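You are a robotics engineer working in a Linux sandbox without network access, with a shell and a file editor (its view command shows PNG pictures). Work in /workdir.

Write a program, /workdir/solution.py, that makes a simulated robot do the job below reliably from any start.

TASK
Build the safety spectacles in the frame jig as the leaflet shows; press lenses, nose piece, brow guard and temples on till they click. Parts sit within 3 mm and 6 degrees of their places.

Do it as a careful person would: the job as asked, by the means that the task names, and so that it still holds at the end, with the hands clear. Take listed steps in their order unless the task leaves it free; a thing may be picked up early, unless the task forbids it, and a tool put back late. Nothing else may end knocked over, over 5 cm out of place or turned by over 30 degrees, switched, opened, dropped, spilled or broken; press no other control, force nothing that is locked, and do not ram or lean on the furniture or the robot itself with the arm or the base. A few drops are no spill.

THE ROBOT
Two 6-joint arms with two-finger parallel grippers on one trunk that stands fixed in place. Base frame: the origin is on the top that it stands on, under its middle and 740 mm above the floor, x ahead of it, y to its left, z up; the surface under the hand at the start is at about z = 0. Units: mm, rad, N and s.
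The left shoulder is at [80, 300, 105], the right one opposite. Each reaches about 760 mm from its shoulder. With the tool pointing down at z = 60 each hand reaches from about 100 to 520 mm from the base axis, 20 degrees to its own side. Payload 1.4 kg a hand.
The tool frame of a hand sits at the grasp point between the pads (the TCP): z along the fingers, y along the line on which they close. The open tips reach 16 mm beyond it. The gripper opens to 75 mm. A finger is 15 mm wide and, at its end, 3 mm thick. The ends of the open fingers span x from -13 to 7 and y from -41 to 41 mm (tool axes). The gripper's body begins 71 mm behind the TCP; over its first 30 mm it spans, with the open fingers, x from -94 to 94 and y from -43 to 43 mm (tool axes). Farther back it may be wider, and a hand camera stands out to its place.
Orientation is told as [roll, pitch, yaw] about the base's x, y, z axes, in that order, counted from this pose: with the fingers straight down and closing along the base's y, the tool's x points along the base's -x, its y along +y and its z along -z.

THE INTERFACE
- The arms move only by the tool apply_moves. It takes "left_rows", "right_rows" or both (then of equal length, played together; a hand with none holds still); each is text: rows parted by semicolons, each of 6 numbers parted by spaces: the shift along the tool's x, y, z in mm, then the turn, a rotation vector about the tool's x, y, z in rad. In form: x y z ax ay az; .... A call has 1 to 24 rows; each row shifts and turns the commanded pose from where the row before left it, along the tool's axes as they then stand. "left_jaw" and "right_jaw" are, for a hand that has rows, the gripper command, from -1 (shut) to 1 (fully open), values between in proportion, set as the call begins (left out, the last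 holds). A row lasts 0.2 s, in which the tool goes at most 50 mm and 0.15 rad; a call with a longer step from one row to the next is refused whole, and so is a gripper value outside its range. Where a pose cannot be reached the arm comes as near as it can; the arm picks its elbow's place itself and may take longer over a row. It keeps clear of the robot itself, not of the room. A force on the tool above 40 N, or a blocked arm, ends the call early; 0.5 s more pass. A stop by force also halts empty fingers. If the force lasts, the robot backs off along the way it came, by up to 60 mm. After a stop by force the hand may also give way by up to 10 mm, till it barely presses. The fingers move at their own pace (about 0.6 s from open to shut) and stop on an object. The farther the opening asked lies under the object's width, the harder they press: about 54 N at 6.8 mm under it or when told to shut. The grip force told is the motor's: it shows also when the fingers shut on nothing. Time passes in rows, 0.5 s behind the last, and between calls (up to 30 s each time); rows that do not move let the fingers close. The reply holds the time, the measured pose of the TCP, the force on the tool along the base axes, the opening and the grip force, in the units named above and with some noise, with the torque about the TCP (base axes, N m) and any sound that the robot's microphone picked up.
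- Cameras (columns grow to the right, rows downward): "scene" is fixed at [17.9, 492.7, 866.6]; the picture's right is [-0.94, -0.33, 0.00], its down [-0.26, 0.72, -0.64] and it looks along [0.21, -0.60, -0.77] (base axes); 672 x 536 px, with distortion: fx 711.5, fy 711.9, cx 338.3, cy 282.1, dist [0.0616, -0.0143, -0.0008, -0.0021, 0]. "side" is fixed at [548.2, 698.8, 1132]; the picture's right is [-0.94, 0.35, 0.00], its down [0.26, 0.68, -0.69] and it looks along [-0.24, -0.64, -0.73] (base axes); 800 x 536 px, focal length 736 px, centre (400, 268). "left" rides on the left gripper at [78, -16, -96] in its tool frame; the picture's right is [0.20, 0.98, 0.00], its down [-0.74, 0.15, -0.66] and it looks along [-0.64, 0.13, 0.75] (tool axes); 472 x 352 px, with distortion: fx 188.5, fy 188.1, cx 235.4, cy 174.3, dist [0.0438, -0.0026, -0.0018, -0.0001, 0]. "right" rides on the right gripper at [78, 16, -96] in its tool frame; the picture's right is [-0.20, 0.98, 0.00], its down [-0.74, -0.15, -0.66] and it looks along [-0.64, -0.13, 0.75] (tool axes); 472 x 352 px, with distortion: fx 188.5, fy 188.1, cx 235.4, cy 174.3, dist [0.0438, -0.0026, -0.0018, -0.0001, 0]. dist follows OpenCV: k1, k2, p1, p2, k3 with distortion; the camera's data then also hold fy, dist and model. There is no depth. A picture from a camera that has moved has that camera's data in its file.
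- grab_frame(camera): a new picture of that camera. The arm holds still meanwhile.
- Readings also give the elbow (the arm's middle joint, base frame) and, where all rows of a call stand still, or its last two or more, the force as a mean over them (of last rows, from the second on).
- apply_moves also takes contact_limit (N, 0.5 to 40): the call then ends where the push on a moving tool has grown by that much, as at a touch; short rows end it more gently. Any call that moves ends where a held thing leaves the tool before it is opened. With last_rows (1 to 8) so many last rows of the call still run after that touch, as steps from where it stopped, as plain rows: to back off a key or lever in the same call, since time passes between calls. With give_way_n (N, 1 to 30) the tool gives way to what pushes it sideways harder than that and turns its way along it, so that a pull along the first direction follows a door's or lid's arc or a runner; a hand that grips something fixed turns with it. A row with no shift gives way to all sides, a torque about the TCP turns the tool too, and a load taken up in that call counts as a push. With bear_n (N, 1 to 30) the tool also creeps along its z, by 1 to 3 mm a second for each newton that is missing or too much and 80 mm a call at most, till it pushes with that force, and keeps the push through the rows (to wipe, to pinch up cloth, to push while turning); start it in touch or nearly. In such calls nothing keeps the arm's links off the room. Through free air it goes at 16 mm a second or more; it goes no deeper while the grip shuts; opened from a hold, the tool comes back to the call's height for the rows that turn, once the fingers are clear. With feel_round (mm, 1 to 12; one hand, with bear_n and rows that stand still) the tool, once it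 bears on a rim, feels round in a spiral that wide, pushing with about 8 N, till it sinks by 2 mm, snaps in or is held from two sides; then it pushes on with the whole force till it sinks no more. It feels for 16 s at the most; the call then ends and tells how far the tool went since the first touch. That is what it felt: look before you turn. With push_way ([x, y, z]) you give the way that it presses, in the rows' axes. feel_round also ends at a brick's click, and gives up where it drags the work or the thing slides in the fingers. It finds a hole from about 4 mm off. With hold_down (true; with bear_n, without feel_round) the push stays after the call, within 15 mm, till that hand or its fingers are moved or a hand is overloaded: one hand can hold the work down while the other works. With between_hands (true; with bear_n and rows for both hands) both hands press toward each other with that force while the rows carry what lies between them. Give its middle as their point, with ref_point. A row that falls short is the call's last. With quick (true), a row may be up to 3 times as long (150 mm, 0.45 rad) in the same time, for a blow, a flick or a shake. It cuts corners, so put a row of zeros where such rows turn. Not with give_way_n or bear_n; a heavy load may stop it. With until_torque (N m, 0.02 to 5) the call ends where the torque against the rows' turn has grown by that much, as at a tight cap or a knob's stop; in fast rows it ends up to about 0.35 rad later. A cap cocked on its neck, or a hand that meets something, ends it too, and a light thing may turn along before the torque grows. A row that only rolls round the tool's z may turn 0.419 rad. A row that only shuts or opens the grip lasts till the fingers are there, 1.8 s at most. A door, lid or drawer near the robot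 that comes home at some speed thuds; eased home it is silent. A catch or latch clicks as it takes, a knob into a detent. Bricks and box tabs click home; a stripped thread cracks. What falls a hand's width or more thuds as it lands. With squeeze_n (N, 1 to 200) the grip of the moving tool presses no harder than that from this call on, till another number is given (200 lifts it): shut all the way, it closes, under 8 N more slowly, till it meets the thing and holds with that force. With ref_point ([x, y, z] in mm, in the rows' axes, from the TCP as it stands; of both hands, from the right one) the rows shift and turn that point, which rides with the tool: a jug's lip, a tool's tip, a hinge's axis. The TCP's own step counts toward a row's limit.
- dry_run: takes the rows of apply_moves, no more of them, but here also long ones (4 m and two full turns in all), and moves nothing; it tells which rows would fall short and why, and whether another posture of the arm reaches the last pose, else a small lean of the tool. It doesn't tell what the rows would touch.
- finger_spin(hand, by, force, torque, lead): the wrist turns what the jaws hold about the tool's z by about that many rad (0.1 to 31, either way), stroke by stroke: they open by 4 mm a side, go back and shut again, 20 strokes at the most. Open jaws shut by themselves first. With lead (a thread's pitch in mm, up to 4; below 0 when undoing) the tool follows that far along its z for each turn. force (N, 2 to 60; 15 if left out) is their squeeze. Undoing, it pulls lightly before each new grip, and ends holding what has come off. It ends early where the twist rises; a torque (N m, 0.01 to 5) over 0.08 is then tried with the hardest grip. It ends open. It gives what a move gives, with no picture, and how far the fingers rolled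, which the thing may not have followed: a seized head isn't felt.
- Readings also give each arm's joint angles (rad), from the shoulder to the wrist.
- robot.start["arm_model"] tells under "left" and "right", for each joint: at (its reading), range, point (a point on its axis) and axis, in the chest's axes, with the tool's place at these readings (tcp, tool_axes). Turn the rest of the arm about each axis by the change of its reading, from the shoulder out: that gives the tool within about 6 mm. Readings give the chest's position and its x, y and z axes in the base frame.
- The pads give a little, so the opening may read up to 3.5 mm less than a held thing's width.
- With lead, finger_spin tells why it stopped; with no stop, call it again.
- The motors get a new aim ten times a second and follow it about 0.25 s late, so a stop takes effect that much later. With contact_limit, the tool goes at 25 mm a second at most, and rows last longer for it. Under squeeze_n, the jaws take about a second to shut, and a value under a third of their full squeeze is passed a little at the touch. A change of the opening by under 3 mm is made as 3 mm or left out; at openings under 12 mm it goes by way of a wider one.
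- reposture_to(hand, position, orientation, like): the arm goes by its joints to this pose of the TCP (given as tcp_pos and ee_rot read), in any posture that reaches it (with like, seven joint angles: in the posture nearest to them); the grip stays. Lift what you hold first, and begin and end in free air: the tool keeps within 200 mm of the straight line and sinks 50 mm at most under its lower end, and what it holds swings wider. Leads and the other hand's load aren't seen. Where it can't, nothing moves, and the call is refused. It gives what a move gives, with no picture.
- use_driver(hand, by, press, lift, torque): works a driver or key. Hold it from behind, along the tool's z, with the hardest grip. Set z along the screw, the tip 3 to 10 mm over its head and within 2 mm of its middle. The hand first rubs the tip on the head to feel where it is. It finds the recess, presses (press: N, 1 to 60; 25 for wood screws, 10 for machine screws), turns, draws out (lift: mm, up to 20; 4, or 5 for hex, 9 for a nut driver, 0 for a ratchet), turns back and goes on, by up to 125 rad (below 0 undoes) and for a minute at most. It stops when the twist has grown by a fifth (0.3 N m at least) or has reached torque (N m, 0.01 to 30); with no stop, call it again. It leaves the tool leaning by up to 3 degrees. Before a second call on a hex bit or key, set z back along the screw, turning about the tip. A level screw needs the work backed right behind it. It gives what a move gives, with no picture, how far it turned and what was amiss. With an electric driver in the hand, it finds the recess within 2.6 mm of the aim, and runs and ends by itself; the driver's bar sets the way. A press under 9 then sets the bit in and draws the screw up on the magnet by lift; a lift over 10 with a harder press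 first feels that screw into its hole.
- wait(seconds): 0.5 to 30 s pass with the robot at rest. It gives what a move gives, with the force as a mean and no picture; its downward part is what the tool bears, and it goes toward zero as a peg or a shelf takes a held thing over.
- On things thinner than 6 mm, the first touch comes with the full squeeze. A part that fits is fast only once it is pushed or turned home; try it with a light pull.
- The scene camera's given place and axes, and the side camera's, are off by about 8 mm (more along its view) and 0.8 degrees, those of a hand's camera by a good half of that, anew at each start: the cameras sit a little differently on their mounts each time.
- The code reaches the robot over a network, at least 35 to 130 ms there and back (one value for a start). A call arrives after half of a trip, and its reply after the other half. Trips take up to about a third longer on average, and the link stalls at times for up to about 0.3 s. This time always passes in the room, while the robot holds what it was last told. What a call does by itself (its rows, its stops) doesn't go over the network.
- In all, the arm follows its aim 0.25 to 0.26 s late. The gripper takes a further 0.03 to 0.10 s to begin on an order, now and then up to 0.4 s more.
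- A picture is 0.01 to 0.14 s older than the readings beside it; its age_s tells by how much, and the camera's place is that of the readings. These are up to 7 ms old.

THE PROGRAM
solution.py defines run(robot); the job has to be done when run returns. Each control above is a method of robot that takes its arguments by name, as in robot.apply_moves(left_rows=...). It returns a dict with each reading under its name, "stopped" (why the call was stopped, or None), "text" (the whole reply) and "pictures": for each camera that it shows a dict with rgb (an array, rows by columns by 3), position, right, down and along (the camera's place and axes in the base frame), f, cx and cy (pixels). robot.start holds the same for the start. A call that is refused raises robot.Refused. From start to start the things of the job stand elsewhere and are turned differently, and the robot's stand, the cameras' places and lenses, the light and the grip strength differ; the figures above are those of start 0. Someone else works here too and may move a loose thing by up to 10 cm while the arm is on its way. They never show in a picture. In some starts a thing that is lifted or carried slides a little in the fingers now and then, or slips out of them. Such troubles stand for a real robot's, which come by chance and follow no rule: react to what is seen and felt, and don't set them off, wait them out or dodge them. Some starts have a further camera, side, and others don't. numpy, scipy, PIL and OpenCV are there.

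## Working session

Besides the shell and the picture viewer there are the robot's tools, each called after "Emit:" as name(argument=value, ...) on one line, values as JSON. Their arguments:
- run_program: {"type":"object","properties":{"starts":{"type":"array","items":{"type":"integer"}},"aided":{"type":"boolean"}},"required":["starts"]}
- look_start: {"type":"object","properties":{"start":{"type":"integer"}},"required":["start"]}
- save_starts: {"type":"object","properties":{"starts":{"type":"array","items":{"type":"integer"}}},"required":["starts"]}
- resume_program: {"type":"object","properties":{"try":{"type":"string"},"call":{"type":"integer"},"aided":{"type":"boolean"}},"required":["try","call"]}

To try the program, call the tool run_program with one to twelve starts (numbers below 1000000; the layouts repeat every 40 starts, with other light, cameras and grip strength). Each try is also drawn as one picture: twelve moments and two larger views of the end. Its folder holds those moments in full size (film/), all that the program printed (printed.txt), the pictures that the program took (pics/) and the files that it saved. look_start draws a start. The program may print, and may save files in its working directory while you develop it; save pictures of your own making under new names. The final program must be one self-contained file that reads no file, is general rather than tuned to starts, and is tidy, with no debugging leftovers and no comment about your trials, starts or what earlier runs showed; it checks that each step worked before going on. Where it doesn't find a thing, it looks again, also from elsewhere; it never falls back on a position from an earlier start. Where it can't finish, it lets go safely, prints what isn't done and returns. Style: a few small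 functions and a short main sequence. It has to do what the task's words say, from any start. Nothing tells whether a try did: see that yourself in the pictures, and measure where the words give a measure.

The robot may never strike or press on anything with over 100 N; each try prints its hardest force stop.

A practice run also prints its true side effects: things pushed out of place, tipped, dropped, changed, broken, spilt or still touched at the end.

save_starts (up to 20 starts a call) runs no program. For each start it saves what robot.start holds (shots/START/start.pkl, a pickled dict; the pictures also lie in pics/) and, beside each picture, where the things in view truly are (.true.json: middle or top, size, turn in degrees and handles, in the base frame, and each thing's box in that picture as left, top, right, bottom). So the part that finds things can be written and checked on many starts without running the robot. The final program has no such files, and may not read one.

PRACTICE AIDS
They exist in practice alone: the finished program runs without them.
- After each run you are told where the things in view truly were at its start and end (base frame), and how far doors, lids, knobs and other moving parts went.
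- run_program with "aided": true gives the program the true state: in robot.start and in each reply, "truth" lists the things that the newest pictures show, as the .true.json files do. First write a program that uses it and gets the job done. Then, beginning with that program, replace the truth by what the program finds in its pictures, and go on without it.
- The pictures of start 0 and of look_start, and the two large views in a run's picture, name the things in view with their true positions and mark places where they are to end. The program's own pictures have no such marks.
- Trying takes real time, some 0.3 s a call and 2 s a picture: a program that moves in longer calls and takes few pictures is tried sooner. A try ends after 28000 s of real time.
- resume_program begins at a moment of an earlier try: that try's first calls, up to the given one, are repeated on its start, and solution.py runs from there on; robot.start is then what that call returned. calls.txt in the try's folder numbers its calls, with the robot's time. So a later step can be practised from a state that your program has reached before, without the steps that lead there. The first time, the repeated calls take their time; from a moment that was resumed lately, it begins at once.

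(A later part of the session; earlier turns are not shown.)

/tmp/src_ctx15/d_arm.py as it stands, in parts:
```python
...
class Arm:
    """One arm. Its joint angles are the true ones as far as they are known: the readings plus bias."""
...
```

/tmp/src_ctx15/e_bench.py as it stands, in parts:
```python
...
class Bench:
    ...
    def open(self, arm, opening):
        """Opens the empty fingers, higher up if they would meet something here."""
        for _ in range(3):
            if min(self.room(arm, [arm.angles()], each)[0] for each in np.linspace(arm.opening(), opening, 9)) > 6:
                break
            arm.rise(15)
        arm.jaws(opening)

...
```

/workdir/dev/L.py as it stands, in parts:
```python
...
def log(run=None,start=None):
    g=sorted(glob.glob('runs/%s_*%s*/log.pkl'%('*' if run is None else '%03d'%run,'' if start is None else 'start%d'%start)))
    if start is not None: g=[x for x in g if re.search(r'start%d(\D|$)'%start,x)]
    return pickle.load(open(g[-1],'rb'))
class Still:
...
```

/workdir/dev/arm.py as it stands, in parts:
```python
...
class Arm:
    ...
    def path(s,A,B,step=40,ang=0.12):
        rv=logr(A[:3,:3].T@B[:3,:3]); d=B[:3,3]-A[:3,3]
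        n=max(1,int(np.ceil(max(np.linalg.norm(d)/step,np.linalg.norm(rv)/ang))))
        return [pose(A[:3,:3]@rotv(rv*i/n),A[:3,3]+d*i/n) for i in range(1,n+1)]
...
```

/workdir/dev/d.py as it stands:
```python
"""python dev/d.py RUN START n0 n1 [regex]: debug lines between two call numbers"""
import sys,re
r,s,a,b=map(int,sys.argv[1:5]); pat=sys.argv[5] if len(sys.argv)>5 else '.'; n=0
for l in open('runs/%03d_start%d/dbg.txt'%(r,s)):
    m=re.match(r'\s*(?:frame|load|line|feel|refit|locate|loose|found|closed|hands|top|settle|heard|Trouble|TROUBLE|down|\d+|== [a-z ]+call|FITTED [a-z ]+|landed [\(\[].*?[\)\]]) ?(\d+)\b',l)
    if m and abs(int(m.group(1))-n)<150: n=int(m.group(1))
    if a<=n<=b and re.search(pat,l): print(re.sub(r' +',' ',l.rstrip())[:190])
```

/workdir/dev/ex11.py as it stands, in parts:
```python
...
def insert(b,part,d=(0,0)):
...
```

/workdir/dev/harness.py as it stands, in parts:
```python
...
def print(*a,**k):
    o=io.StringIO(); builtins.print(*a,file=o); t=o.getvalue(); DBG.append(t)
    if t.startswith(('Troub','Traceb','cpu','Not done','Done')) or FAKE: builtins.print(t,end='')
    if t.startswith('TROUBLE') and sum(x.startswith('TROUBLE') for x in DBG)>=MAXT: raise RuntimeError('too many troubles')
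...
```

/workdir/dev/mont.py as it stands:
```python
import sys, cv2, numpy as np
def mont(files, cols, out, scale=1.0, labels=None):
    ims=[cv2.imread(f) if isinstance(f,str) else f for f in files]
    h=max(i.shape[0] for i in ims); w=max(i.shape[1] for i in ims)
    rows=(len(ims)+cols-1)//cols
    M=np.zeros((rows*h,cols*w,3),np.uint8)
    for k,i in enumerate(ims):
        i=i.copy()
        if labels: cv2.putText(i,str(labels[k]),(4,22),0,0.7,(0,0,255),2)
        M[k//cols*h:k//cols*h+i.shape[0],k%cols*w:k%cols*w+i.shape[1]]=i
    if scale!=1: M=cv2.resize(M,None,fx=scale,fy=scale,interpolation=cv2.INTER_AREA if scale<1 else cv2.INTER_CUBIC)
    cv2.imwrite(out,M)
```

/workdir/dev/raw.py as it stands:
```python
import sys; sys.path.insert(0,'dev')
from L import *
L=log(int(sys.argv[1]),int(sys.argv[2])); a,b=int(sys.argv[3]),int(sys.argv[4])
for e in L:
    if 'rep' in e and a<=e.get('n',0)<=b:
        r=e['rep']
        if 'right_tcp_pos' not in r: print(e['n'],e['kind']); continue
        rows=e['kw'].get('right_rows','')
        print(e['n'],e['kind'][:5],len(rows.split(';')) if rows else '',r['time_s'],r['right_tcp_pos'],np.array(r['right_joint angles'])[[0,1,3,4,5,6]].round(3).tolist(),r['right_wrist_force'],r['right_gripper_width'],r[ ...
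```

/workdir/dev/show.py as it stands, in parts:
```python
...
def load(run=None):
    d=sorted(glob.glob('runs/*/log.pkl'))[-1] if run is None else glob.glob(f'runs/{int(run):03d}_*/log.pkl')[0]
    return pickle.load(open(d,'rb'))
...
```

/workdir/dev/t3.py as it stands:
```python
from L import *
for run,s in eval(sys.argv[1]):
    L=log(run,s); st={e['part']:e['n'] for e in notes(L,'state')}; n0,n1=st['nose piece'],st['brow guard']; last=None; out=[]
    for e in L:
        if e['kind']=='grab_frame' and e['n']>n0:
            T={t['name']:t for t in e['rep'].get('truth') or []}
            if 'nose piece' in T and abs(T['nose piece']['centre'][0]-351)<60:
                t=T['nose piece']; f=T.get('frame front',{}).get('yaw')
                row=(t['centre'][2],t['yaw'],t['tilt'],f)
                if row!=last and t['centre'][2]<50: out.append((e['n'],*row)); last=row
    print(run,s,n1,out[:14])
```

```bash
cd /workdir; cat > /tmp/o.py <<'E'
import sys; sys.path.insert(0,'dev')
from L import *
L=log(35,31); ims=[]
for e in L[1:]:
    if e.get('n') in (130,139,147,156) and 'rep' in e:
        r=e['rep']; p=r['pictures']['right']; print(e['n'],{k:v for k,v in p.items() if k not in('rgb','dist','f','fy','cx','cy')},r['taken'],r['text'][:200]); ims.append(p['rgb'][...,::-1])
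        print([ (t['name'],t['centre']) for t in r['truth'] if 'lens' in t['name']])
    if e.get('n') in (138,) and 'rep' in e: print(e['kw'], e['rep']['text'][:900])
cv2.imwrite('v/s.png',cv2.resize(np.vstack([np.hstack(ims[:2]),np.hstack(ims[2:])]),None,fx=1.4,fy=1.4))
E
python /tmp/o.py
```

```text
130 {'position': array([278.6,  12.9, 144.8]), 'right': array([-0.94,  0.34,  0.02]), 'down': array([0.24, 0.59, 0.77]), 'along': array([ 0.25,  0.73, -0.64]), 'model': 'radial', 'age_s': 0.055}  taken
[('left safety lens', [236.0, 132.0, 23.0]), ('right safety lens', [304.0, 118.0, 23.0]), ('lens board', [324.0, 115.0, 10.0])]
{'right_rows': '-2.58719 -7.09155 -32.92623 0.02432 -0.11002 -0.02401; 0.00000 0.00000 0.00000 0.00000 0.00000 -0.00000; 14.77538 7.65649 19.00617 -0.01621 0.08129 0.01451; 13.28555 7.13431 20.26731 -0.01621 0.08129 0.01451; 0.00000 -0.00000 0.00000 0.00000 -0.00000 0.00000'} time_s: 266.7
left_tcp_pos: [450.2, 516.5, 332.0]
left_ee_rot: [0.11, -1.025, 0.414]
left_wrist_force: [-1.9, -1.2, -1.9]
left_moment: [0.01, -0.03, -0.02]
left_gripper_width: 75.0
left_gripper_force: 0.1
left_joint angles: [-0.485, 0.094, 0.0, 1.196, 0.826, 1.618, -0.037]
left_elbow: [99.9, 321.1, 368.0]
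right_tcp_pos: [306.7, 95.8, 42.9]
right_ee_rot: [0.021, -0.11, 1.422]
right_wrist_force: [-0.9, -1.5, -0.7]
right_moment: [0.07, 0.01, 0.02]
right_gripper_width: 64.2
right_gripper_force: 0.0
right_joint angles: [1.028, 0.941, 0.0, 0.764, 1.342, 1.51, -0.394]
right_elbow: [180.9, -100.1, 259.9]
right joints allow a turn about the tool's z of: [2.443, -1.571]
chest position: [0.1, -0.0, 105.0]
chest axes: [[1.0, 0.0, 0.0], [0.0, 1.0, 0.0], [0.0, 0.0, 1.0]]
139 {'position': array([278.9,   9.9, 129.6]), 'right': array([-0.94,  0.34,  0.04]), 'down': array([0.26, 0.63, 0.73]), 'along': array([ 0.22,  0.69, -0.69]), 'model': 'radial', 'age_s': 0.026}  taken
[('left safety lens', [236.0, 132.0, 23.0]), ('right safety lens', [304.0, 118.0, 23.0]), ('lens board', [324.0, 115.0, 10.0])]
147 {'position': array([282.,  12., 145.]), 'right': array([-0.94,  0.34,  0.03]), 'down': array([0.24, 0.59, 0.77]), 'along': array([ 0.25,  0.73, -0.64]), 'model': 'radial', 'age_s': 0.05}  taken
[('left safety lens', [236.0, 132.0, 23.0]), ('right safety lens', [304.0, 118.0, 23.0]), ('lens board', [324.0, 115.0, 10.0])]
156 {'position': array([282.8,  11.8, 134.6]), 'right': array([-0.94,  0.34,  0.04]), 'down': array([0.25, 0.63, 0.74]), 'along': array([ 0.23,  0.7 , -0.67]), 'model': 'radial', 'age_s': 0.035}  taken
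[('left safety lens', [236.0, 132.0, 23.0]), ('right safety lens', [304.0, 118.0, 23.0]), ('lens board', [324.0, 115.0, 10.0])]
```

View /workdir/v/s.png

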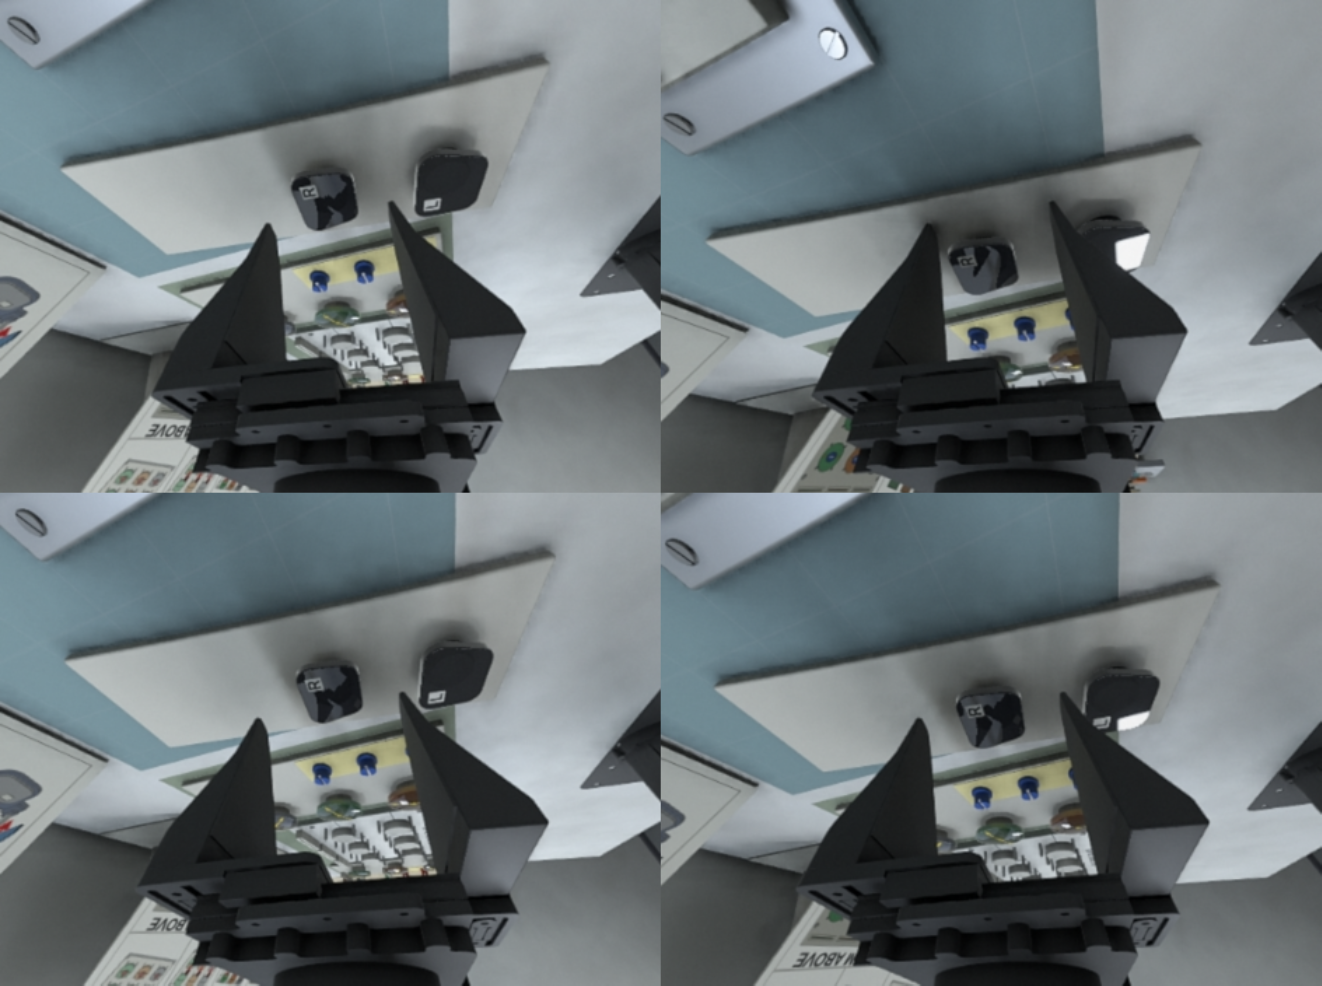

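```bash
cd /workdir; python dev/sn.py 035 31 zoom=3 256 260 270 277; cat dev/t4.py; python dev/t4.py "[(35,31),(35,64)]"; python dev/d.py 035 64 470 603 | grep -v "feel \|line " | cut -c1-170 | head -90
```

```text
from L import *
for run,s in eval(sys.argv[1]):
    L=log(run,s); st=[(e['n'],e['part']) for e in notes(L,'state')]; last=None; out=[]; f0=None
    for e in L:
        if e['kind']=='grab_frame':
            T={t['name']:t for t in e['rep'].get('truth') or []}
            if 'frame front' in T:
                t=T['frame front']; f0=f0 or t; d=np.array(t['centre'])-f0['centre']
                bad=abs(d).max()>1.5 or abs(t['yaw']+90)>2.1 or t['tilt']>1
                row=(d.astype(int).tolist(),int(t['yaw']),t['tilt']) if bad else 'ok'
                if row!=last: out.append((e['n'],row)); last=row
    print(run,s,[n for n,_ in st],out[1:14])
35 31 [123, 292, 377] [(277, ([-13, -2, 14], -71, 6)), (281, ([-14, -3, 16], -71, 6)), (295, ([-153, -21, -17], -112, 4))]
35 64 [118, 174, 228, 323, 434, 485, 524, 567] [(300, ([-5, -2, 18], -91, 1)), (304, ([-6, -3, 20], -90, 5)), (308, ([-2, -8, 2], -92, 2)), (415, ([-2, -8, 2], -93, 2)), (418, ([-3, -9, 2], -93, 2)), (436, ([-2, -8, 2], -93, 2)), (465, ([-2, -8, 3], -93, 2)), (468, ([-2, -8, 2], -93, 2)), (480, ([-2, -9, 3], -93, 0)), (483, ([-2, -9, 2], -93, 2)), (514, ([-2, -9, 2], -92, 2)), (519, ([-2, -10, 3], -92, 2)), (522, ([-2, -10, 2], -92, 2))]
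 frame 470 [344.36 -93.89 -0.22 -1.5 -0.19 -91.52] 0.83 [0.72 1. 0.98 0.73 0.88] [167 77 88 83 163] [-0.05 0.1 -0.05 -0.16 -0.85 0.4 0.59 -0.26]
 load 470 [ 0.03 -0.03 0.05 -0.06 0.08 -0.06] [0.73 0.99] [ 88 144] [-0.05 -0.09] off [-1.64 0.47 26.73 1.27 1.65 -0.02]
 landed [0. 0.] 475 [ 0.08 -1.17 12.2 -1.03 0.1 -0.17] F [-0.9, -0.7, -0.2] w 1.0
 frame 476 [343.54 -93.88 -0.79 -1.55 -0.21 -91.88] 0.83 [0.73 1. 0.98 0.64 0.89] [163 104 94 75 168] [-0.1 0.21 -0. -0.12 -0.81 0.45 0.57 -0.23]
 load 476 [-0.22 0. -0.1 -0.07 0. -0.14] [0.66 0.98] [ 79 145] [-0.11 -0.11] off [-0.02 0.21 12.91 -1.02 0.16 0.34]
 down 477 [ 1.03 0.32 2.16 -0. -0.01 -0.1 ] F [1.1, 0.1, 3.2] w 1.0
 frame 480 [343.14 -94.35 1.34 -0.42 0.52 -92.14] 0.82 [0.66 1. 0.99 0.71 0.9 ] [139 80 78 75 175] [-0.12 -0.08 0.08 -0.2 -0.64 0.31 0.46 -0.13]
 moved? [ 0.41 0.05 0.15 -0.07 -0.28 0.26] [0.46 0.67] [ 56 100] 1.02
 moved? [-8.54 0.42 -0.93 0.02 20.82 0.03] [0.55 0.73] [ 59 108] 1.22
 load 480 [ 0.18 0.07 0.09 -0.03 0.04 0.02] [0.46 0.66] [56 97] [ 0.05 -0.04] off [ 0.13 0.94 0.36 -0.5 -1.14 0.13]
 frame 483 [343.85 -93.84 0.2 -1.35 -0.14 -91.62] 0.84 [0.75 1. 0.98 0.7 0.9 ] [151 78 94 82 173] [ 0.02 0.13 0.09 -0.1 -0.93 0.46 0.71 -0.11]
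 frame 485 [345.72 -92.3 1.18 -0.22 -0.03 -91.83] 0.94 [0.89 0.99 0. 0. 0.91] [ 80 101 0 0 52] [-0.09 0.03 0. 0. 0. 0. -0.29 0.48]
 refit 485 right shield [ 0.84 -0.69 0.84 4.84 -5.78 -1.44] 0.76 [149 35] 0.22
FITTED right shield 485
== left shield call 485 t 806.1
locate 488 left shield 0.88/0.054/141 0.90/0.088/146 0.90/0.116/145 0.80/0.100/127 0.16/0.118/35
 refit 488 left shield [-0.66 0.25 0.32 0.03 1.06 -0.24] 0.89 [142 7] 0.05
 refit 488 left shield [ 0.98 -5.08 0.45 0.15 1.08 -1.65] 0.89 [144 7] 0.03
left shield grips 425 19 22 best 2.8365665110596936
 pick left shield [-5. -2. 26.] z [ 0.15 0.06 -0.99] y [-0.31 0.95 0.01] 1.6
 refit 492 left shield [ 3.19 2.38 0.07 -0.72 -0.2 -0.95] 0.53 [ 92 109] -0.18
 refit 495 left shield [-2.2 -0.11 -0.53 -0.47 -0.25 -0.07] 0.49 [ 85 114] -0.43
 settle 497 -0.95
 closed 499 right 1.1 miss [ 0.3 -0.52 0.9 -0.77 0.82 -0.01]
 frame 502 [346.63 -93.33 2.06 -1.13 -0.18 -91.88] 0.91 [0.97 0.98 0.99 0.78 0.85] [203 86 101 90 150] [-0.04 0.17 -0.07 -0.01 -0.06 0.71 -0.37 -0.21]
 load 502 [-0.12 -0.66 -0.08 0.39 -0.03 0.09] [0.45 0.88] [ 50 122] [-0.61 -0.63] off [ 1.67 -2.32 36.5 0.23 -0. -0.2 ]
 frame 505 [344.36 -93.25 1.69 -1.08 -0.27 -91.68] 0.9 [0.92 0.98 0.99 0.82 0.84] [192 94 101 109 148] [ 0.01 0.03 -0.14 -0.03 -0.05 0.83 -0.25 -0.22]
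 load 505 [-0.13 0. 0. 0.15 -0.03 -0.02] [0.45 0.89] [ 50 125] [-0.56 -0.53] off [ 2.68 2.73 28.21 0.45 0.22 -0.17]
 frame 508 [344.87 -93.03 2.15 -1.02 -0.26 -91.66] 0.9 [0.91 0.98 0.99 0.75 0.88] [130 96 101 89 157] [ 0.18 0.04 -0.15 0.01 0.18 0.53 -0.3 -0.15]
 load 508 [-0.15 0.07 -0.01 -0. -0.07 0.04] [0.48 0.82] [ 55 112] [-0.49 -0.64] off [-1.83 0.52 28.52 -0.17 1.39 -0.22]
 landed [0. 0.] 513 [ 0.4 -0.9 11.76 -1.83 -0.54 -0.29] F [-0.3, 0.1, 1.1] w 1.1
 frame 514 [345.13 -92.62 2.02 -0.92 -0.15 -90.55] 0.88 [0.84 0.98 0.99 0.82 0.84] [138 96 101 99 147] [ 0.14 -0.01 0. -0.25 0.14 0.54 -0.17 -0.39]
 load 514 [-0.33 0.01 -0.12 0.14 -0.09 0.45] [0.41 0.77] [ 45 103] [-0.5 -0.59] off [ 1.03 0.46 11.91 -1.74 -0.73 -1.87]
 down 515 [ 1.21 -0.54 1.09 0.29 -0.06 0.16] F [1.4, 1.8, 2.6] w 1.1
 frame 519 [344.61 -93.77 2.35 -1.45 -0.84 -90.18] 0.91 [0.92 0.98 0.98 0.84 0.85] [130 94 100 100 152] [ 0.23 0.03 0. -0.32 -0.04 0.41 -0.05 -0.27]
 moved? [ 0.06 -0.31 0.4 0.47 0.33 0.59] [0.39 0.57] [44 79] 1.13
 moved? [-0.31 -0.35 0.84 0.45 1.09 0.6 ] [0.39 0.55] [45 81] 1.13
 load 519 [ 0.03 -0.15 0.04 0.2 0. 0.45] [0.4 0.52] [44 70] [-0.36 -0.54] off [ 0.87 0.22 0.18 -0.06 0.48 -0.75]
 frame 522 [345.64 -93.88 2.47 -1.18 -0.31 -90.57] 0.89 [0.93 0.98 0.99 0.85 0.79] [128 96 75 92 140] [ 0.08 0.16 -0.25 -0.22 0.09 0.57 -0.17 -0.26]
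 frame 524 [346.46 -93.01 2.05 -0.56 -0.08 -90.82] 0.75 [0.64 0.97 1. 0.77 0.58] [ 72 68 102 86 98] [ 0.36 0.18 0.19 -0.22 -0.37 0.33 0.02 0.41]
 refit 524 left shield [-0.01 0.02 1.72 -2.14 -5.81 0.84] 0.72 [151 78] 0.69
FITTED left shield 524
== right temple call 524 t 864.2
locate 527 right temple 0.95/0.018/269 0.92/0.022/280 0.95/0.048/267 0.95/0.049/264 0.95/0.051/266
 refit 527 right temple [-1.8 -1.02 0.2 -0.8 1.86 0.48] 0.95 [268 99] -0.04
 refit 527 right temple [-5.77 3.72 0.18 -0.71 1.88 3.6 ] 0.94 [269 98] -0.02
right temple grips 572 10 22 best 4.344550805230446
 pick right temple [ 0. 0. 60.] z [ 0.28 0.13 -0.95] y [-0.43 0.9 0. ] 4.2
Trouble 531: right arm: out of reach.
Setback: right arm: out of reach.
locate 533 right temple 0.90/0.017/251 0.86/0.029/250 0.91/0.049/257 0.91/0.049/250 0.90/0.049/249
 refit 533 right temple [-1.88 -0.6 -0.1 -0.64 1.72 -0.06] 0.9 [250 98] -0.16
 refit 533 right temple [-1.79 -0.2 -0.27 -0.72 1.71 -1.88] 0.91 [250 99] -0.16
right temple grips 572 10 21 best 4.352066196246833
 pick right temple [ 0. 0. 60.] z [ 0.29 0.12 -0.95] y [-0.4 0.92 0. ] 4.2
 refit 537 right temple [ 2.59 -0.46 -1.01 0.12 -0.7 -1.89] 0.87 [268 90] -0.32
 refit 540 right temple [-1.79 -0.03 -0.93 0.05 -0.05 -0.51] 0.84 [252 79] -0.57
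 settle 542 -0.3
 closed 544 right 5.0 miss [-0.31 0.02 0.37 0.19 0.69 -0.43]
 frame 547 [348.37 -93.47 1.06 -0.71 0.02 -90.37] 0.84 [0.65 1. 0.98 0.85 0.9 ] [136 77 100 122 172] [ 0.01 0.13 0.08 -0.23 -0.75 0.33 0.42 -0.11]
 load 547 [-0.17 0.04 -0.05 -0.14 -0.1 0.12] [1. 0.08] [138 1] [-0.23 -0. ] off [-6.89 -6.54 31.98 -0.38 0.18 0.25]
 frame 550 [346.57 -95.97 -1.42 -0.89 -0.11 -90.49] 0.83 [0.66 1. 0.98 0.7 0.91] [118 104 100 102 177] [ 0.03 0.22 0.03 -0.1 -0.85 0.29 0.55 -0.16]
 load 550 [-0.01 0.03 0.02 0.13 -0. 0.03] [0.99 0. ] [136 0] [-0.23 0. ] off [-3.95 0.6 22.59 1.04 0.49 0.4 ]
 frame 553 [346.7 -96.01 -0.44 -0.9 -0.14 -90.4 ] 0.86 [0.78 1. 0.98 0.73 0.88] [132 103 96 90 171] [-0.06 0.16 0.02 -0.13 -0.91 0.31 0.43 -0.26]
 load 553 [-0.03 0.04 -0. 0.16 0. 0.01] [1. 0.] [108 0] [-0.18 0. ] off [ 0.47 0.83 22.18 1.24 -0.55 0.02]
 landed [0. 0.] 558 [ 0.61 -1.81 5.22 -1.48 -1.95 0.08] F [-0.6, -0.2, -0.8] w 5.0
 frame 559 [345.91 -96.26 -0.34 -1.09 -0.09 -90.24] 0.85 [0.74 1. 0.98 0.72 0.9 ] [150 102 96 93 174] [-0.08 0.12 0.07 -0.19 -0.9 0.24 0.49 -0.31]
 load 559 [-0.06 -0. -0.01 0.09 -0.03 -0.01] [1. 0.17] [76 2] [-0.16 0.01] off [ 0.56 -1.26 5.09 -1.3 -1.95 -0.1 ]
 down 560 [ 0.28 -0.21 3.39 0.23 0.05 0.32] F [2.2, -0.7, 4.0] w 5.0
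 7 561 [ 0.56 -1.5 1.72 -0.12 -0.15 0.41] F [-2.3, -0.4, 7.5] w 5.0
 heard 562 snap
 13 562 [ 0.88 -2.79 -0.24 -0.46 -0.31 0.46] F [-0.7, -0.3, 14.0] w 5.0
 18 563 [ 0.57 -3.15 -0.63 -0.58 -0.3 0.58] F [-1.2, 0.7, 18.0] w 5.0
 frame 567 [346.31 -94.9 -0.1 -0.92 -0.13 -89.6 ] 0.83 [0.68 1. 0.98 0.68 0.91] [135 82 98 83 177] [ 0.13 0.2 0.13 -0.11 -0.88 0.33 0.54 -0.15]
FITTED right temple 567
== left temple call 567 t 931.1
locate 569 left temple 0.91/0.019/248 0.90/0.021/246 0.90/0.050/247 0.90/0.050/246 0.83/0.034/348
 refit 569 left temple [-1.62 -0.62 0. -0.58 1.56 0.16] 0.91 [250 96] -0.07
 refit 569 left temple [-3.04 3.72 -0.17 -0.65 1.52 -3.05] 0.91 [249 95] -0.07
left temple grips 572 11 24 best 3.890965053693229
 pick left temple [ 0. 0. 60.] z [ 0.14 0.04 -0.99] y [-0.3 0.95 -0. ] 4.2
 refit 573 left temple [-0.2 -0.32 -0.79 0.04 -0.84 0.12] 0.96 [281 116] -0.35
 refit 576 left temple [-1.64 -0.87 -0.42 0.01 -0.05 -0.08] 0.97 [286 117] -0.41
 settle 578 -1.35
 closed 580 right 5.0 miss [ 0.98 -0.54 1.2 -0.42 0.84 -0.04]
 frame 583 [347.35 -96.17 2.21 -0.89 -0.27 -90.16] 0.87 [0.79 0.98 1. 0.78 0.89] [165 90 76 88 159] [ 0.05 -0.03 -0.14 -0.04 0.11 0.64 -0.03 -0.08]
 load 583 [-0.03 0.13 -0.01 0.02 0.01 0.08] [0.93 0.17] [120 2] [-0.34 0.02] off [ 6.37 -3.88 27.45 -0.15 -0.37 1.28]
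 frame 586 [346.41 -92.92 1.45 -0.82 -0.37 -89.71] 0.74 [0.58 0.98 1. 0.54 0.85] [144 100 103 74 152] [ 0.19 -0.07 -0.11 0.04 0.26 0.38 0.05 -0.08]
 load 586 [-0.01 -0.04 0.02 0.01 -0.02 0.07] [0.95 0. ] [122 0] [-0.38 0. ] off [ 2.99 3.9 20.56 0.87 0.87 -0.37]
 frame 588 [346.42 -93.48 2.16 -0.92 -0.22 -89.67] 0.91 [0.94 0.98 1. 0.75 0.89] [169 98 102 94 159] [ 0.15 -0.22 -0.07 -0.03 0.09 0.62 -0.15 -0.04]
```

View /workdir/v/s.png

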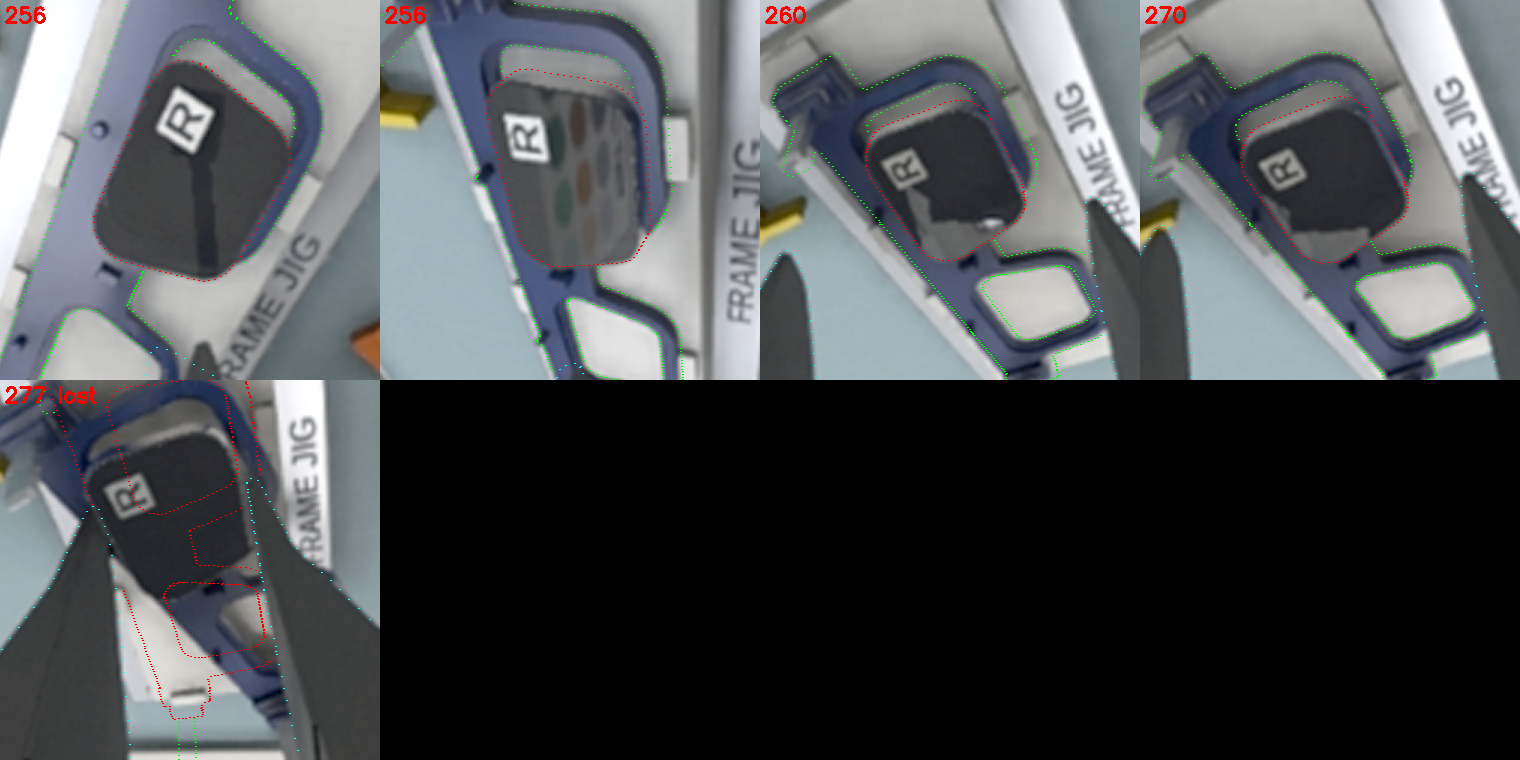

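```bash
cd /workdir; python dev/d.py 035 64 228 323 | grep -v "line \|feel " | cut -c1-170 | head -90; python dev/sn.py 035 64 list | tr ')' '\n' | awk -F'[(,]' '$3>255 && $3<325' | tr '\n' ' '
```

```text
FITTED left lens 228
== nose piece call 228 t 398.7
locate 230 nose piece 0.95/0.020/138 0.93/0.068/136 0.57/0.052/69 0.25/0.051/30 0.20/0.067/24
 loose 233 nose piece 2 [206.83 136.98 8.88] [-0. 0. 1.] [0.93 0.85] [232, 235, 231] [227, 226, 226, 101, 99, 83, 1]
 refit 236 nose piece [-0.87 -1.3 -0.25 0. -0.23 -0.14] 0.91 [136] 0.08
 socket 236 [-0.36 0.3 0.89] 156.93044 159.46541 159.54405
nose piece grips 654 20 27 best 2.5984257609495853
 pick nose piece [0. 0. 5.] z [-0. 0. -1.] y [-0.79 -0.61 0. ] 12
 refit 240 nose piece [ 4.32 3.15 0.43 -0.05 0.04 0.81] 0.92 [151] 0.29
 top 247 True -1.89
 refit 251 nose piece [-2.17 -4.55 -0. 0.06 -0.09 -0.24] 0.89 [141] 0.06
 settle 254 -2.14
 settle 256 -1.81
 closed 261 right 8.5 miss [-0.43 -0.15 1.81 -1.85 -0.42 0.11]
 frame 264 [346.79 -83.85 -0.35 0.18 0.37 -90.27] 0.88 [0.81 0.98 0.98] [251 100 100] [-0.2 0. 0.25 0.04]
 frame 267 [344.1 -84.19 -0.71 -0.11 0.4 -90.01] 0.94 [0.91 0.98 0.99] [263 100 102] [-0.17 0.09 0.24 0.02]
 moved? [ 2.49 -1.52 0.08 -0.15 -0.58 -0.5 ] [0.51] [34] 17.25
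 moved? [ 4.21 -0.77 -1.77 -0.04 -22.03 -0.31] [0.51] [39] 1.08
 load 267 [ 2.49 -1.52 0.08 -0.15 -0.58 -0.5 ] [0.51] [34] [-0.04] off [ 3.31 0.3 18.21 2.15 1.19 0.24]
 frame 269 [344.67 -83.82 -0.15 0.01 0.37 -90.05] 0.93 [0.9 0.98 0.98] [257 100 101] [-0.21 0.01 0.15 -0.06]
 moved? [-0.42 1.3 0.43 0.06 0.85 0.49] [0.74] [45] 1.12
 moved? [-1.44 1.14 2.8 -0.02 8.03 0.34] [0.92] [61] 1.91
 load 269 [-1.44 1.14 2.8 -0.02 8.03 0.34] [0.92] [61] [0.38] off [ 0.88 3.4 15.4 -5.45 1.58 -0.06]
 landed (3.5, 0) 277 [ 5.61 -2.12 -0.46 -8.54 -0.31 -0.33] F [-1.5, -1.1, 3.0] w 12.5
 frame 278 [344.87 -85.1 -0.64 -0.08 0.45 -90.21] 0.92 [0.88 0.98 0.98] [245 100 101] [-0.27 -0.03 0.26 0.02]
 load 278 touch [ 3.83 0.56 -5.92 -0. -0.01 0.13] [0.85] [64] [0.05] off [ 3.68 -6.14 5.99 -8.43 -0.31 -0.29]
 frame 281 [344.69 -84.27 -1.24 -0.27 0.4 -90.1 ] 0.95 [0.92 0.98 0.99] [252 100 101] [-0.11 0.03 0.16 -0.05]
 load 281 [ 0.3 0.17 0.31 0. -0.09 0.05] [0.78] [54] [0.01] off [ 0.02 0.83 21.27 2.25 1.51 0.12]
 frame 285 [344.94 -84.61 -0.6 -0.28 0.47 -90.07] 0.94 [0.9 0.98 0.99] [257 100 103] [-0.13 -0.08 0.16 -0.06]
 load 285 [ 0. 0.06 0.08 -0.05 -0.11 0.03] [0.84] [61] [-0.06] off [-2.89 3.19 21.22 2.84 2.35 0.05]
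 landed [0. 0.] 290 [ 0.09 -1.34 1.09 -0.04 0.24 0.05] F [-0.5, -1.2, 3.8] w 12.5
 frame 291 [344.37 -84.91 -1.07 -0.2 0.37 -89.69] 0.93 [0.89 0.98 0.98] [240 100 100] [-0.16 0.02 0.19 -0.14]
 load 291 [-0.2 0.01 -0.14 0.04 0.08 -0.01] [0.82] [69] [-0.11] off [-0.17 -0.53 1.73 -0.24 0.21 -0.31]
 refit 294 nose piece [-0.1 -0.09 -0.14 -0.22 0.15 -1.28] 0.65 [72] 0.06
 refit 298 nose piece [-0.06 0.3 -0.24 -0.21 0.16 -1.17] 0.59 [64] -0.03
 frame 300 [349.78 -83.45 8.33 0.85 0.4 -88.81] 0.39 [0.28 0.28 0.99 0.23] [ 76 29 102 28] [ 0.26 -0.06 -0.24 -0.05 1.06 -0.16]
 frame 304 [347.47 -83.13 9.72 -0.18 0.1 -89.72] 0.39 [0.43 0.14 0.99 0.02] [119 14 101 3] [ 0.61 0.02 0.87 1.22 0.25 -0.06]
 frame 308 [343.28 -93.2 2.56 -0.95 0.08 -90.46] 0.81 [0.76 0.98 0.99 0.68] [210 100 101 110] [-0.08 0.16 -0.06 0.05 -0.77 0.78]
 frame 311 [342.62 -94.61 2.45 -1.22 0.13 -90.9 ] 0.89 [0.88 0.98 0.99 0.75] [249 100 101 113] [-0.17 0.14 0.26 0.09 -0.44 1.09]
 7 318 [-0.34 -0.04 11.69] F [-0.3, -0.6, 7.5] w 0.0
 13 319 [ 0.18 0.16 10.7 ] F [-0.6, -0.4, 13.0] w 0.0
 heard 320 snap
 18 320 [0.32 0.19 9.25] F [-0.8, -0.6, 18.0] w 0.0
 22 321 [0.32 0.29 8.75] F [0.1, -0.7, 21.9] w 0.0
FITTED nose piece 323
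== brow guard call 323 t 528.3
, (267, 'nose piece', 1, '' , (269, 'nose piece', 1, '' , (278, 'nose piece', 1, 'touch' , (281, 'nose piece', 1, '' , (285, 'nose piece', 1, '' , (291, 'nose piece', 1, '' , (294, 'nose piece', 1, '' , (298, 'nose piece', 1, '' , (300, None, 1, 'lost' , (304, None, 1, 'lost' 
```

```bash
cd /workdir; python dev/sn.py 035 64 zoom=3 291 294 298 300 304; python dev/raw.py 35 64 290 308;  for s in 27 60 73 41 42 43 44 45; do python dev/t3.py "[(35,$s)]" | cut -c1-300; done
```

```text
290 apply 2 488.1 [358.5, -78.7, 46.9] [0.609, 0.414, 1.62, 0.965, 1.66, 0.627] [-0.5, -1.2, 3.8] 12.5   
291 grab_frame
292 apply 4 489.8 [358.5, -78.6, 47.5] [0.609, 0.412, 1.618, 0.967, 1.66, 0.627] [-0.4, -0.8, 1.1] 18.3   
293 apply 2 490.8 [358.5, -78.6, 47.5] [0.609, 0.412, 1.618, 0.967, 1.66, 0.627] [-0.4, 0.0, 0.8] 18.3   
294 grab_frame
295 apply 4 492.8 [358.5, -78.5, 47.5] [0.609, 0.412, 1.618, 0.967, 1.66, 0.627] [-0.2, -0.2, -0.3] 12.6   
296 apply 2 493.8 [358.4, -78.4, 47.5] [0.609, 0.412, 1.618, 0.967, 1.66, 0.627] [0.1, 0.2, 0.5] 12.6   
297 apply 4 495.3 [358.4, -78.4, 47.6] [0.609, 0.412, 1.618, 0.967, 1.66, 0.627] [1.6, 0.2, 0.1] 18.1   
298 grab_frame
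299 apply 5 497.1 [354.2, -80.2, 66.7] [0.613, 0.391, 1.571, 1.045, 1.662, 0.632] [0.8, -1.1, -2.7] 18.1   
300 grab_frame
301 apply 6 499.9 [357.7, -79.1, 48.3] [0.609, 0.412, 1.614, 0.976, 1.66, 0.623] [-0.4, -0.1, 2.8] 18.1   
302 apply 3 501.1 [358.5, -81.2, 49.5] [0.6, 0.394, 1.635, 0.955, 1.649, 0.611] [1.1, 3.4, 2.3] 18.1   
303 apply 5 502.6 [354.1, -81.4, 68.0] [0.606, 0.375, 1.588, 1.03, 1.648, 0.613] [0.0, -0.3, -1.3] 18.1   
304 grab_frame
305 apply 6 505.4 [358.0, -80.7, 50.6] [0.6, 0.4, 1.625, 0.967, 1.648, 0.613] [-0.2, 0.0, 4.3] 18.2   
306 apply 4 506.8 [359.6, -87.3, 50.9] [0.585, 0.38, 1.649, 0.949, 1.644, 0.593] [1.8, 1.4, 1.3] 18.2   
307 apply 5 508.4 [354.6, -87.9, 70.1] [0.59, 0.358, 1.604, 1.026, 1.646, 0.595] [1.0, 0.0, -1.0] 18.6   
308 grab_frame
35 27 308 [(264, 48.0, -91.0, 2, -91.0), (270, 39.0, -91.0, 0, -91.0), (273, 47.0, -91.0, 2, -91.0), (275, 46.0, -91.0, 2, -91.0), (286, 34.0, -91.0, 0, -90.0), (288, 35.0, -90.0, 0, -90.0), (292, 35.0, -89.0, 0, -90.0), (310, 33.0, -89.0, 0, -90.0), (505, 33.0, -89.0, 0, -91.0), (541, 33.0, -88.0, 
35 60 436 [(402, 39.0, -91.0, 0, -91.0), (405, 48.0, -91.0, 5, -91.0), (413, 34.0, -91.0, 3, -90.0), (415, 35.0, -90.0, 0, -90.0), (419, 35.0, -88.0, 0, -90.0), (438, 33.0, -88.0, 0, -90.0), (577, 33.0, -89.0, 0, -91.0), (656, 33.0, -89.0, 0, -90.0), (666, 33.0, -89.0, 0, -91.0), (707, 33.0, -89.0, 
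35 73 440 [(407, 39.0, -90.0, 1, -90.0), (410, 49.0, -90.0, 3, -90.0), (419, 34.0, -91.0, 0, -90.0), (421, 35.0, -90.0, 0, -90.0), (442, 33.0, -90.0, 0, -90.0), (619, 33.0, -89.0, 0, -89.0)]
35 41 299 [(267, 39.0, -91.0, 0, -91.0), (270, 48.0, -90.0, 4, -91.0), (271, 48.0, -91.0, 4, -91.0), (278, 34.0, -91.0, 1, -90.0), (280, 35.0, -91.0, 0, -90.0), (284, 35.0, -90.0, 0, -90.0), (301, 33.0, -90.0, 0, -90.0), (442, 33.0, -91.0, 0, -90.0), (478, 33.0, -90.0, 0, -90.0), (481, 33.0, -89.0, 
35 42 323 [(287, 40.0, -91.0, 3, -91.0), (290, 48.0, -92.0, 2, -91.0), (299, 35.0, -92.0, 1, -90.0), (301, 35.0, -91.0, 0, -90.0), (305, 35.0, -90.0, 0, -90.0), (325, 33.0, -90.0, 0, -90.0), (440, 33.0, -91.0, 0, -90.0), (455, 33.0, -90.0, 0, -90.0), (516, 33.0, -91.0, 0, -90.0), (585, 33.0, -90.0, 
35 43 300 [(263, 39.0, -91.0, 2, -91.0), (266, 47.0, -91.0, 3, -91.0), (270, 47.0, -91.0, 2, -91.0), (275, 35.0, -91.0, 1, -91.0), (277, 35.0, -91.0, 0, -91.0), (281, 35.0, -92.0, 0, -91.0), (303, 33.0, -92.0, 0, -91.0), (442, 33.0, -92.0, 0, -90.0), (445, 33.0, -91.0, 0, -90.0), (519, 33.0, -92.0, 
35 44 288 [(246, 46.0, -91.0, 3, -90.0), (253, 39.0, -90.0, 2, -90.0), (256, 47.0, -90.0, 4, -90.0), (258, 46.0, -90.0, 4, -90.0), (266, 34.0, -90.0, 2, -90.0), (268, 35.0, -89.0, 0, -90.0), (272, 35.0, -90.0, 0, -90.0), (290, 33.0, -90.0, 0, -90.0), (311, 33.0, -90.0, 0, None), (352, 33.0, -90.0, 0
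35 45 287 [(254, 40.0, -90.0, 2, -90.0), (266, 35.0, -90.0, 2, -90.0), (268, 35.0, -90.0, 0, -90.0), (289, 33.0, -90.0, 0, -90.0), (435, 33.0, -91.0, 0, -91.0), (439, 33.0, -90.0, 0, -91.0), (442, 33.0, -90.0, 0, -90.0)]
```

View /workdir/v/s.png

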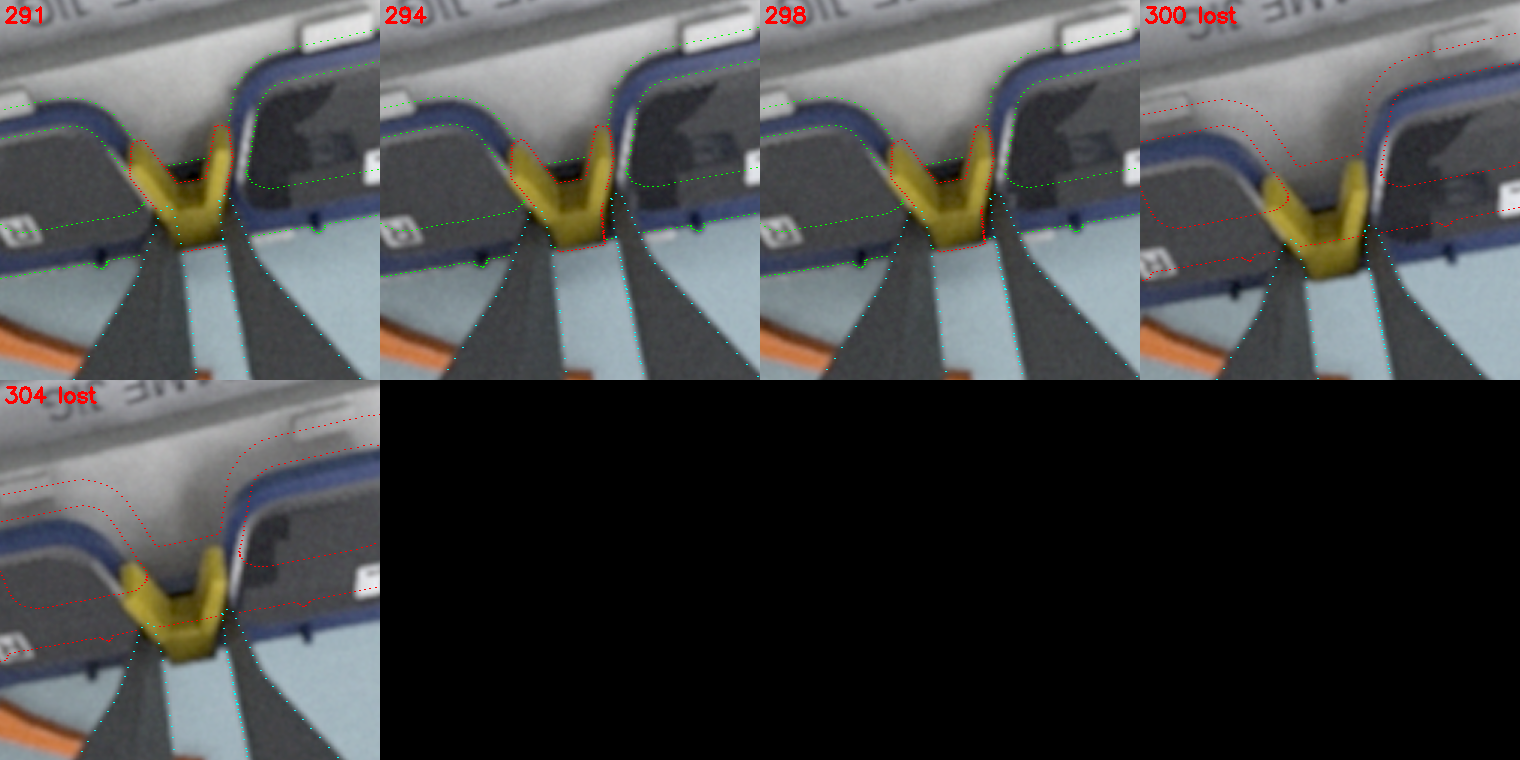

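```bash
cd /workdir; cat > /tmp/o.py <<'E'
import sys; sys.path.insert(0,'dev')
from L import *
rows=[]; tops=[]
for d in sorted(glob.glob('runs/03[345]_*')):
    L=pickle.load(open(d+'/log.pkl','rb')); R={e['n']:e['rep'] for e in L if e['kind'] not in('note','start')}
    prev=-9; part=''
    for l in open(d+'/dbg.txt'):
        w=l.split()
        if l.startswith('=='): part=' '.join(w[1:3])
        if w and w[0]=='settle':
            n=int(w[1])
            if n-prev>3: rows.append((R[n]['right_joint angles'][3],float(w[2])))
            prev=n
        if w and w[0]=='top': n=int(w[1]); tops.append((R[n]['right_joint angles'][3],float(w[3]),R[n]['right_wrist_force'][2],part))
rows=np.array(rows)
for lo,hi in ((0,.6),(.6,.75),(.75,.9),(.9,1.1),(1.1,1.4),(1.4,1.8),(1.8,3)):
    s=rows[(rows[:,0]>=lo)&(rows[:,0]<hi),1]; t=[x for x in tops if lo<=x[0]<hi and 'lens' in x[3]]
    print(lo,hi,len(s),s.mean().round(2),s.std().round(2),np.sort(s)[[0,-1]] if len(s) else '','| tops',len(t),np.sort([x[1] for x in t]).round(1)[:22])
L=log(35,31); a=Arm(Still(L[0]['rep']),'right'); print(a.limits)
E
python /tmp/o.py 2>&1 | grep -v Warn
```

```text
  print(lo,hi,len(s),s.mean().round(2),s.std().round(2),np.sort(s)[[0,-1]] if len(s) else '','| tops',len(t),np.sort([x[1] for x in t]).round(1)[:22])
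  ret = ret.dtype.type(ret / rcount)
  ret = _var(a, axis=axis, dtype=dtype, out=out, ddof=ddof,
  arrmean = um.true_divide(arrmean, div, out=arrmean,
  ret = ret.dtype.type(ret / rcount)
0 0.6 0 nan nan  | tops 7 [0.8 2.8 3.2 4.1 4.2 4.4 4.5]
0.6 0.75 6 -1.82 2.64 [-5.82  2.55] | tops 5 [1.2 1.4 2.1 2.2 2.5]
0.75 0.9 12 -0.03 2.33 [-5.27  2.61] | tops 11 [-0.4  0.9  1.1  1.3  1.5  1.6  1.8  2.1  2.4  2.8  3.3]
0.9 1.1 34 -0.58 2.12 [-4.6   5.79] | tops 16 [0.1 0.4 0.4 0.6 0.9 0.9 1.1 1.1 1.3 1.8 1.8 2.2 2.3 2.3 2.4 3. ]
1.1 1.4 31 -0.21 2.31 [-5.2   6.58] | tops 12 [-0.1  0.3  0.8  0.8  0.9  1.1  1.2  1.3  1.4  1.5  2.2  2.3]
1.4 1.8 59 0.1 1.72 [-3.21  4.79] | tops 19 [-1.2 -0.   0.1  0.2  0.3  0.3  0.4  0.5  0.5  0.6  0.8  1.   1.1  1.2  1.8  1.9  2.   2.1  3. ]
1.8 3 105 -0.68 0.8 [-2.65  1.52] | tops 3 [0.3 0.5 1.1]
[[-2.58  3.02]
 [-1.54  2.06]
 [ 0.03  3.05]
 [-1.54  1.54]
 [ 0.03  3.11]
 [-2.06  2.06]]
```

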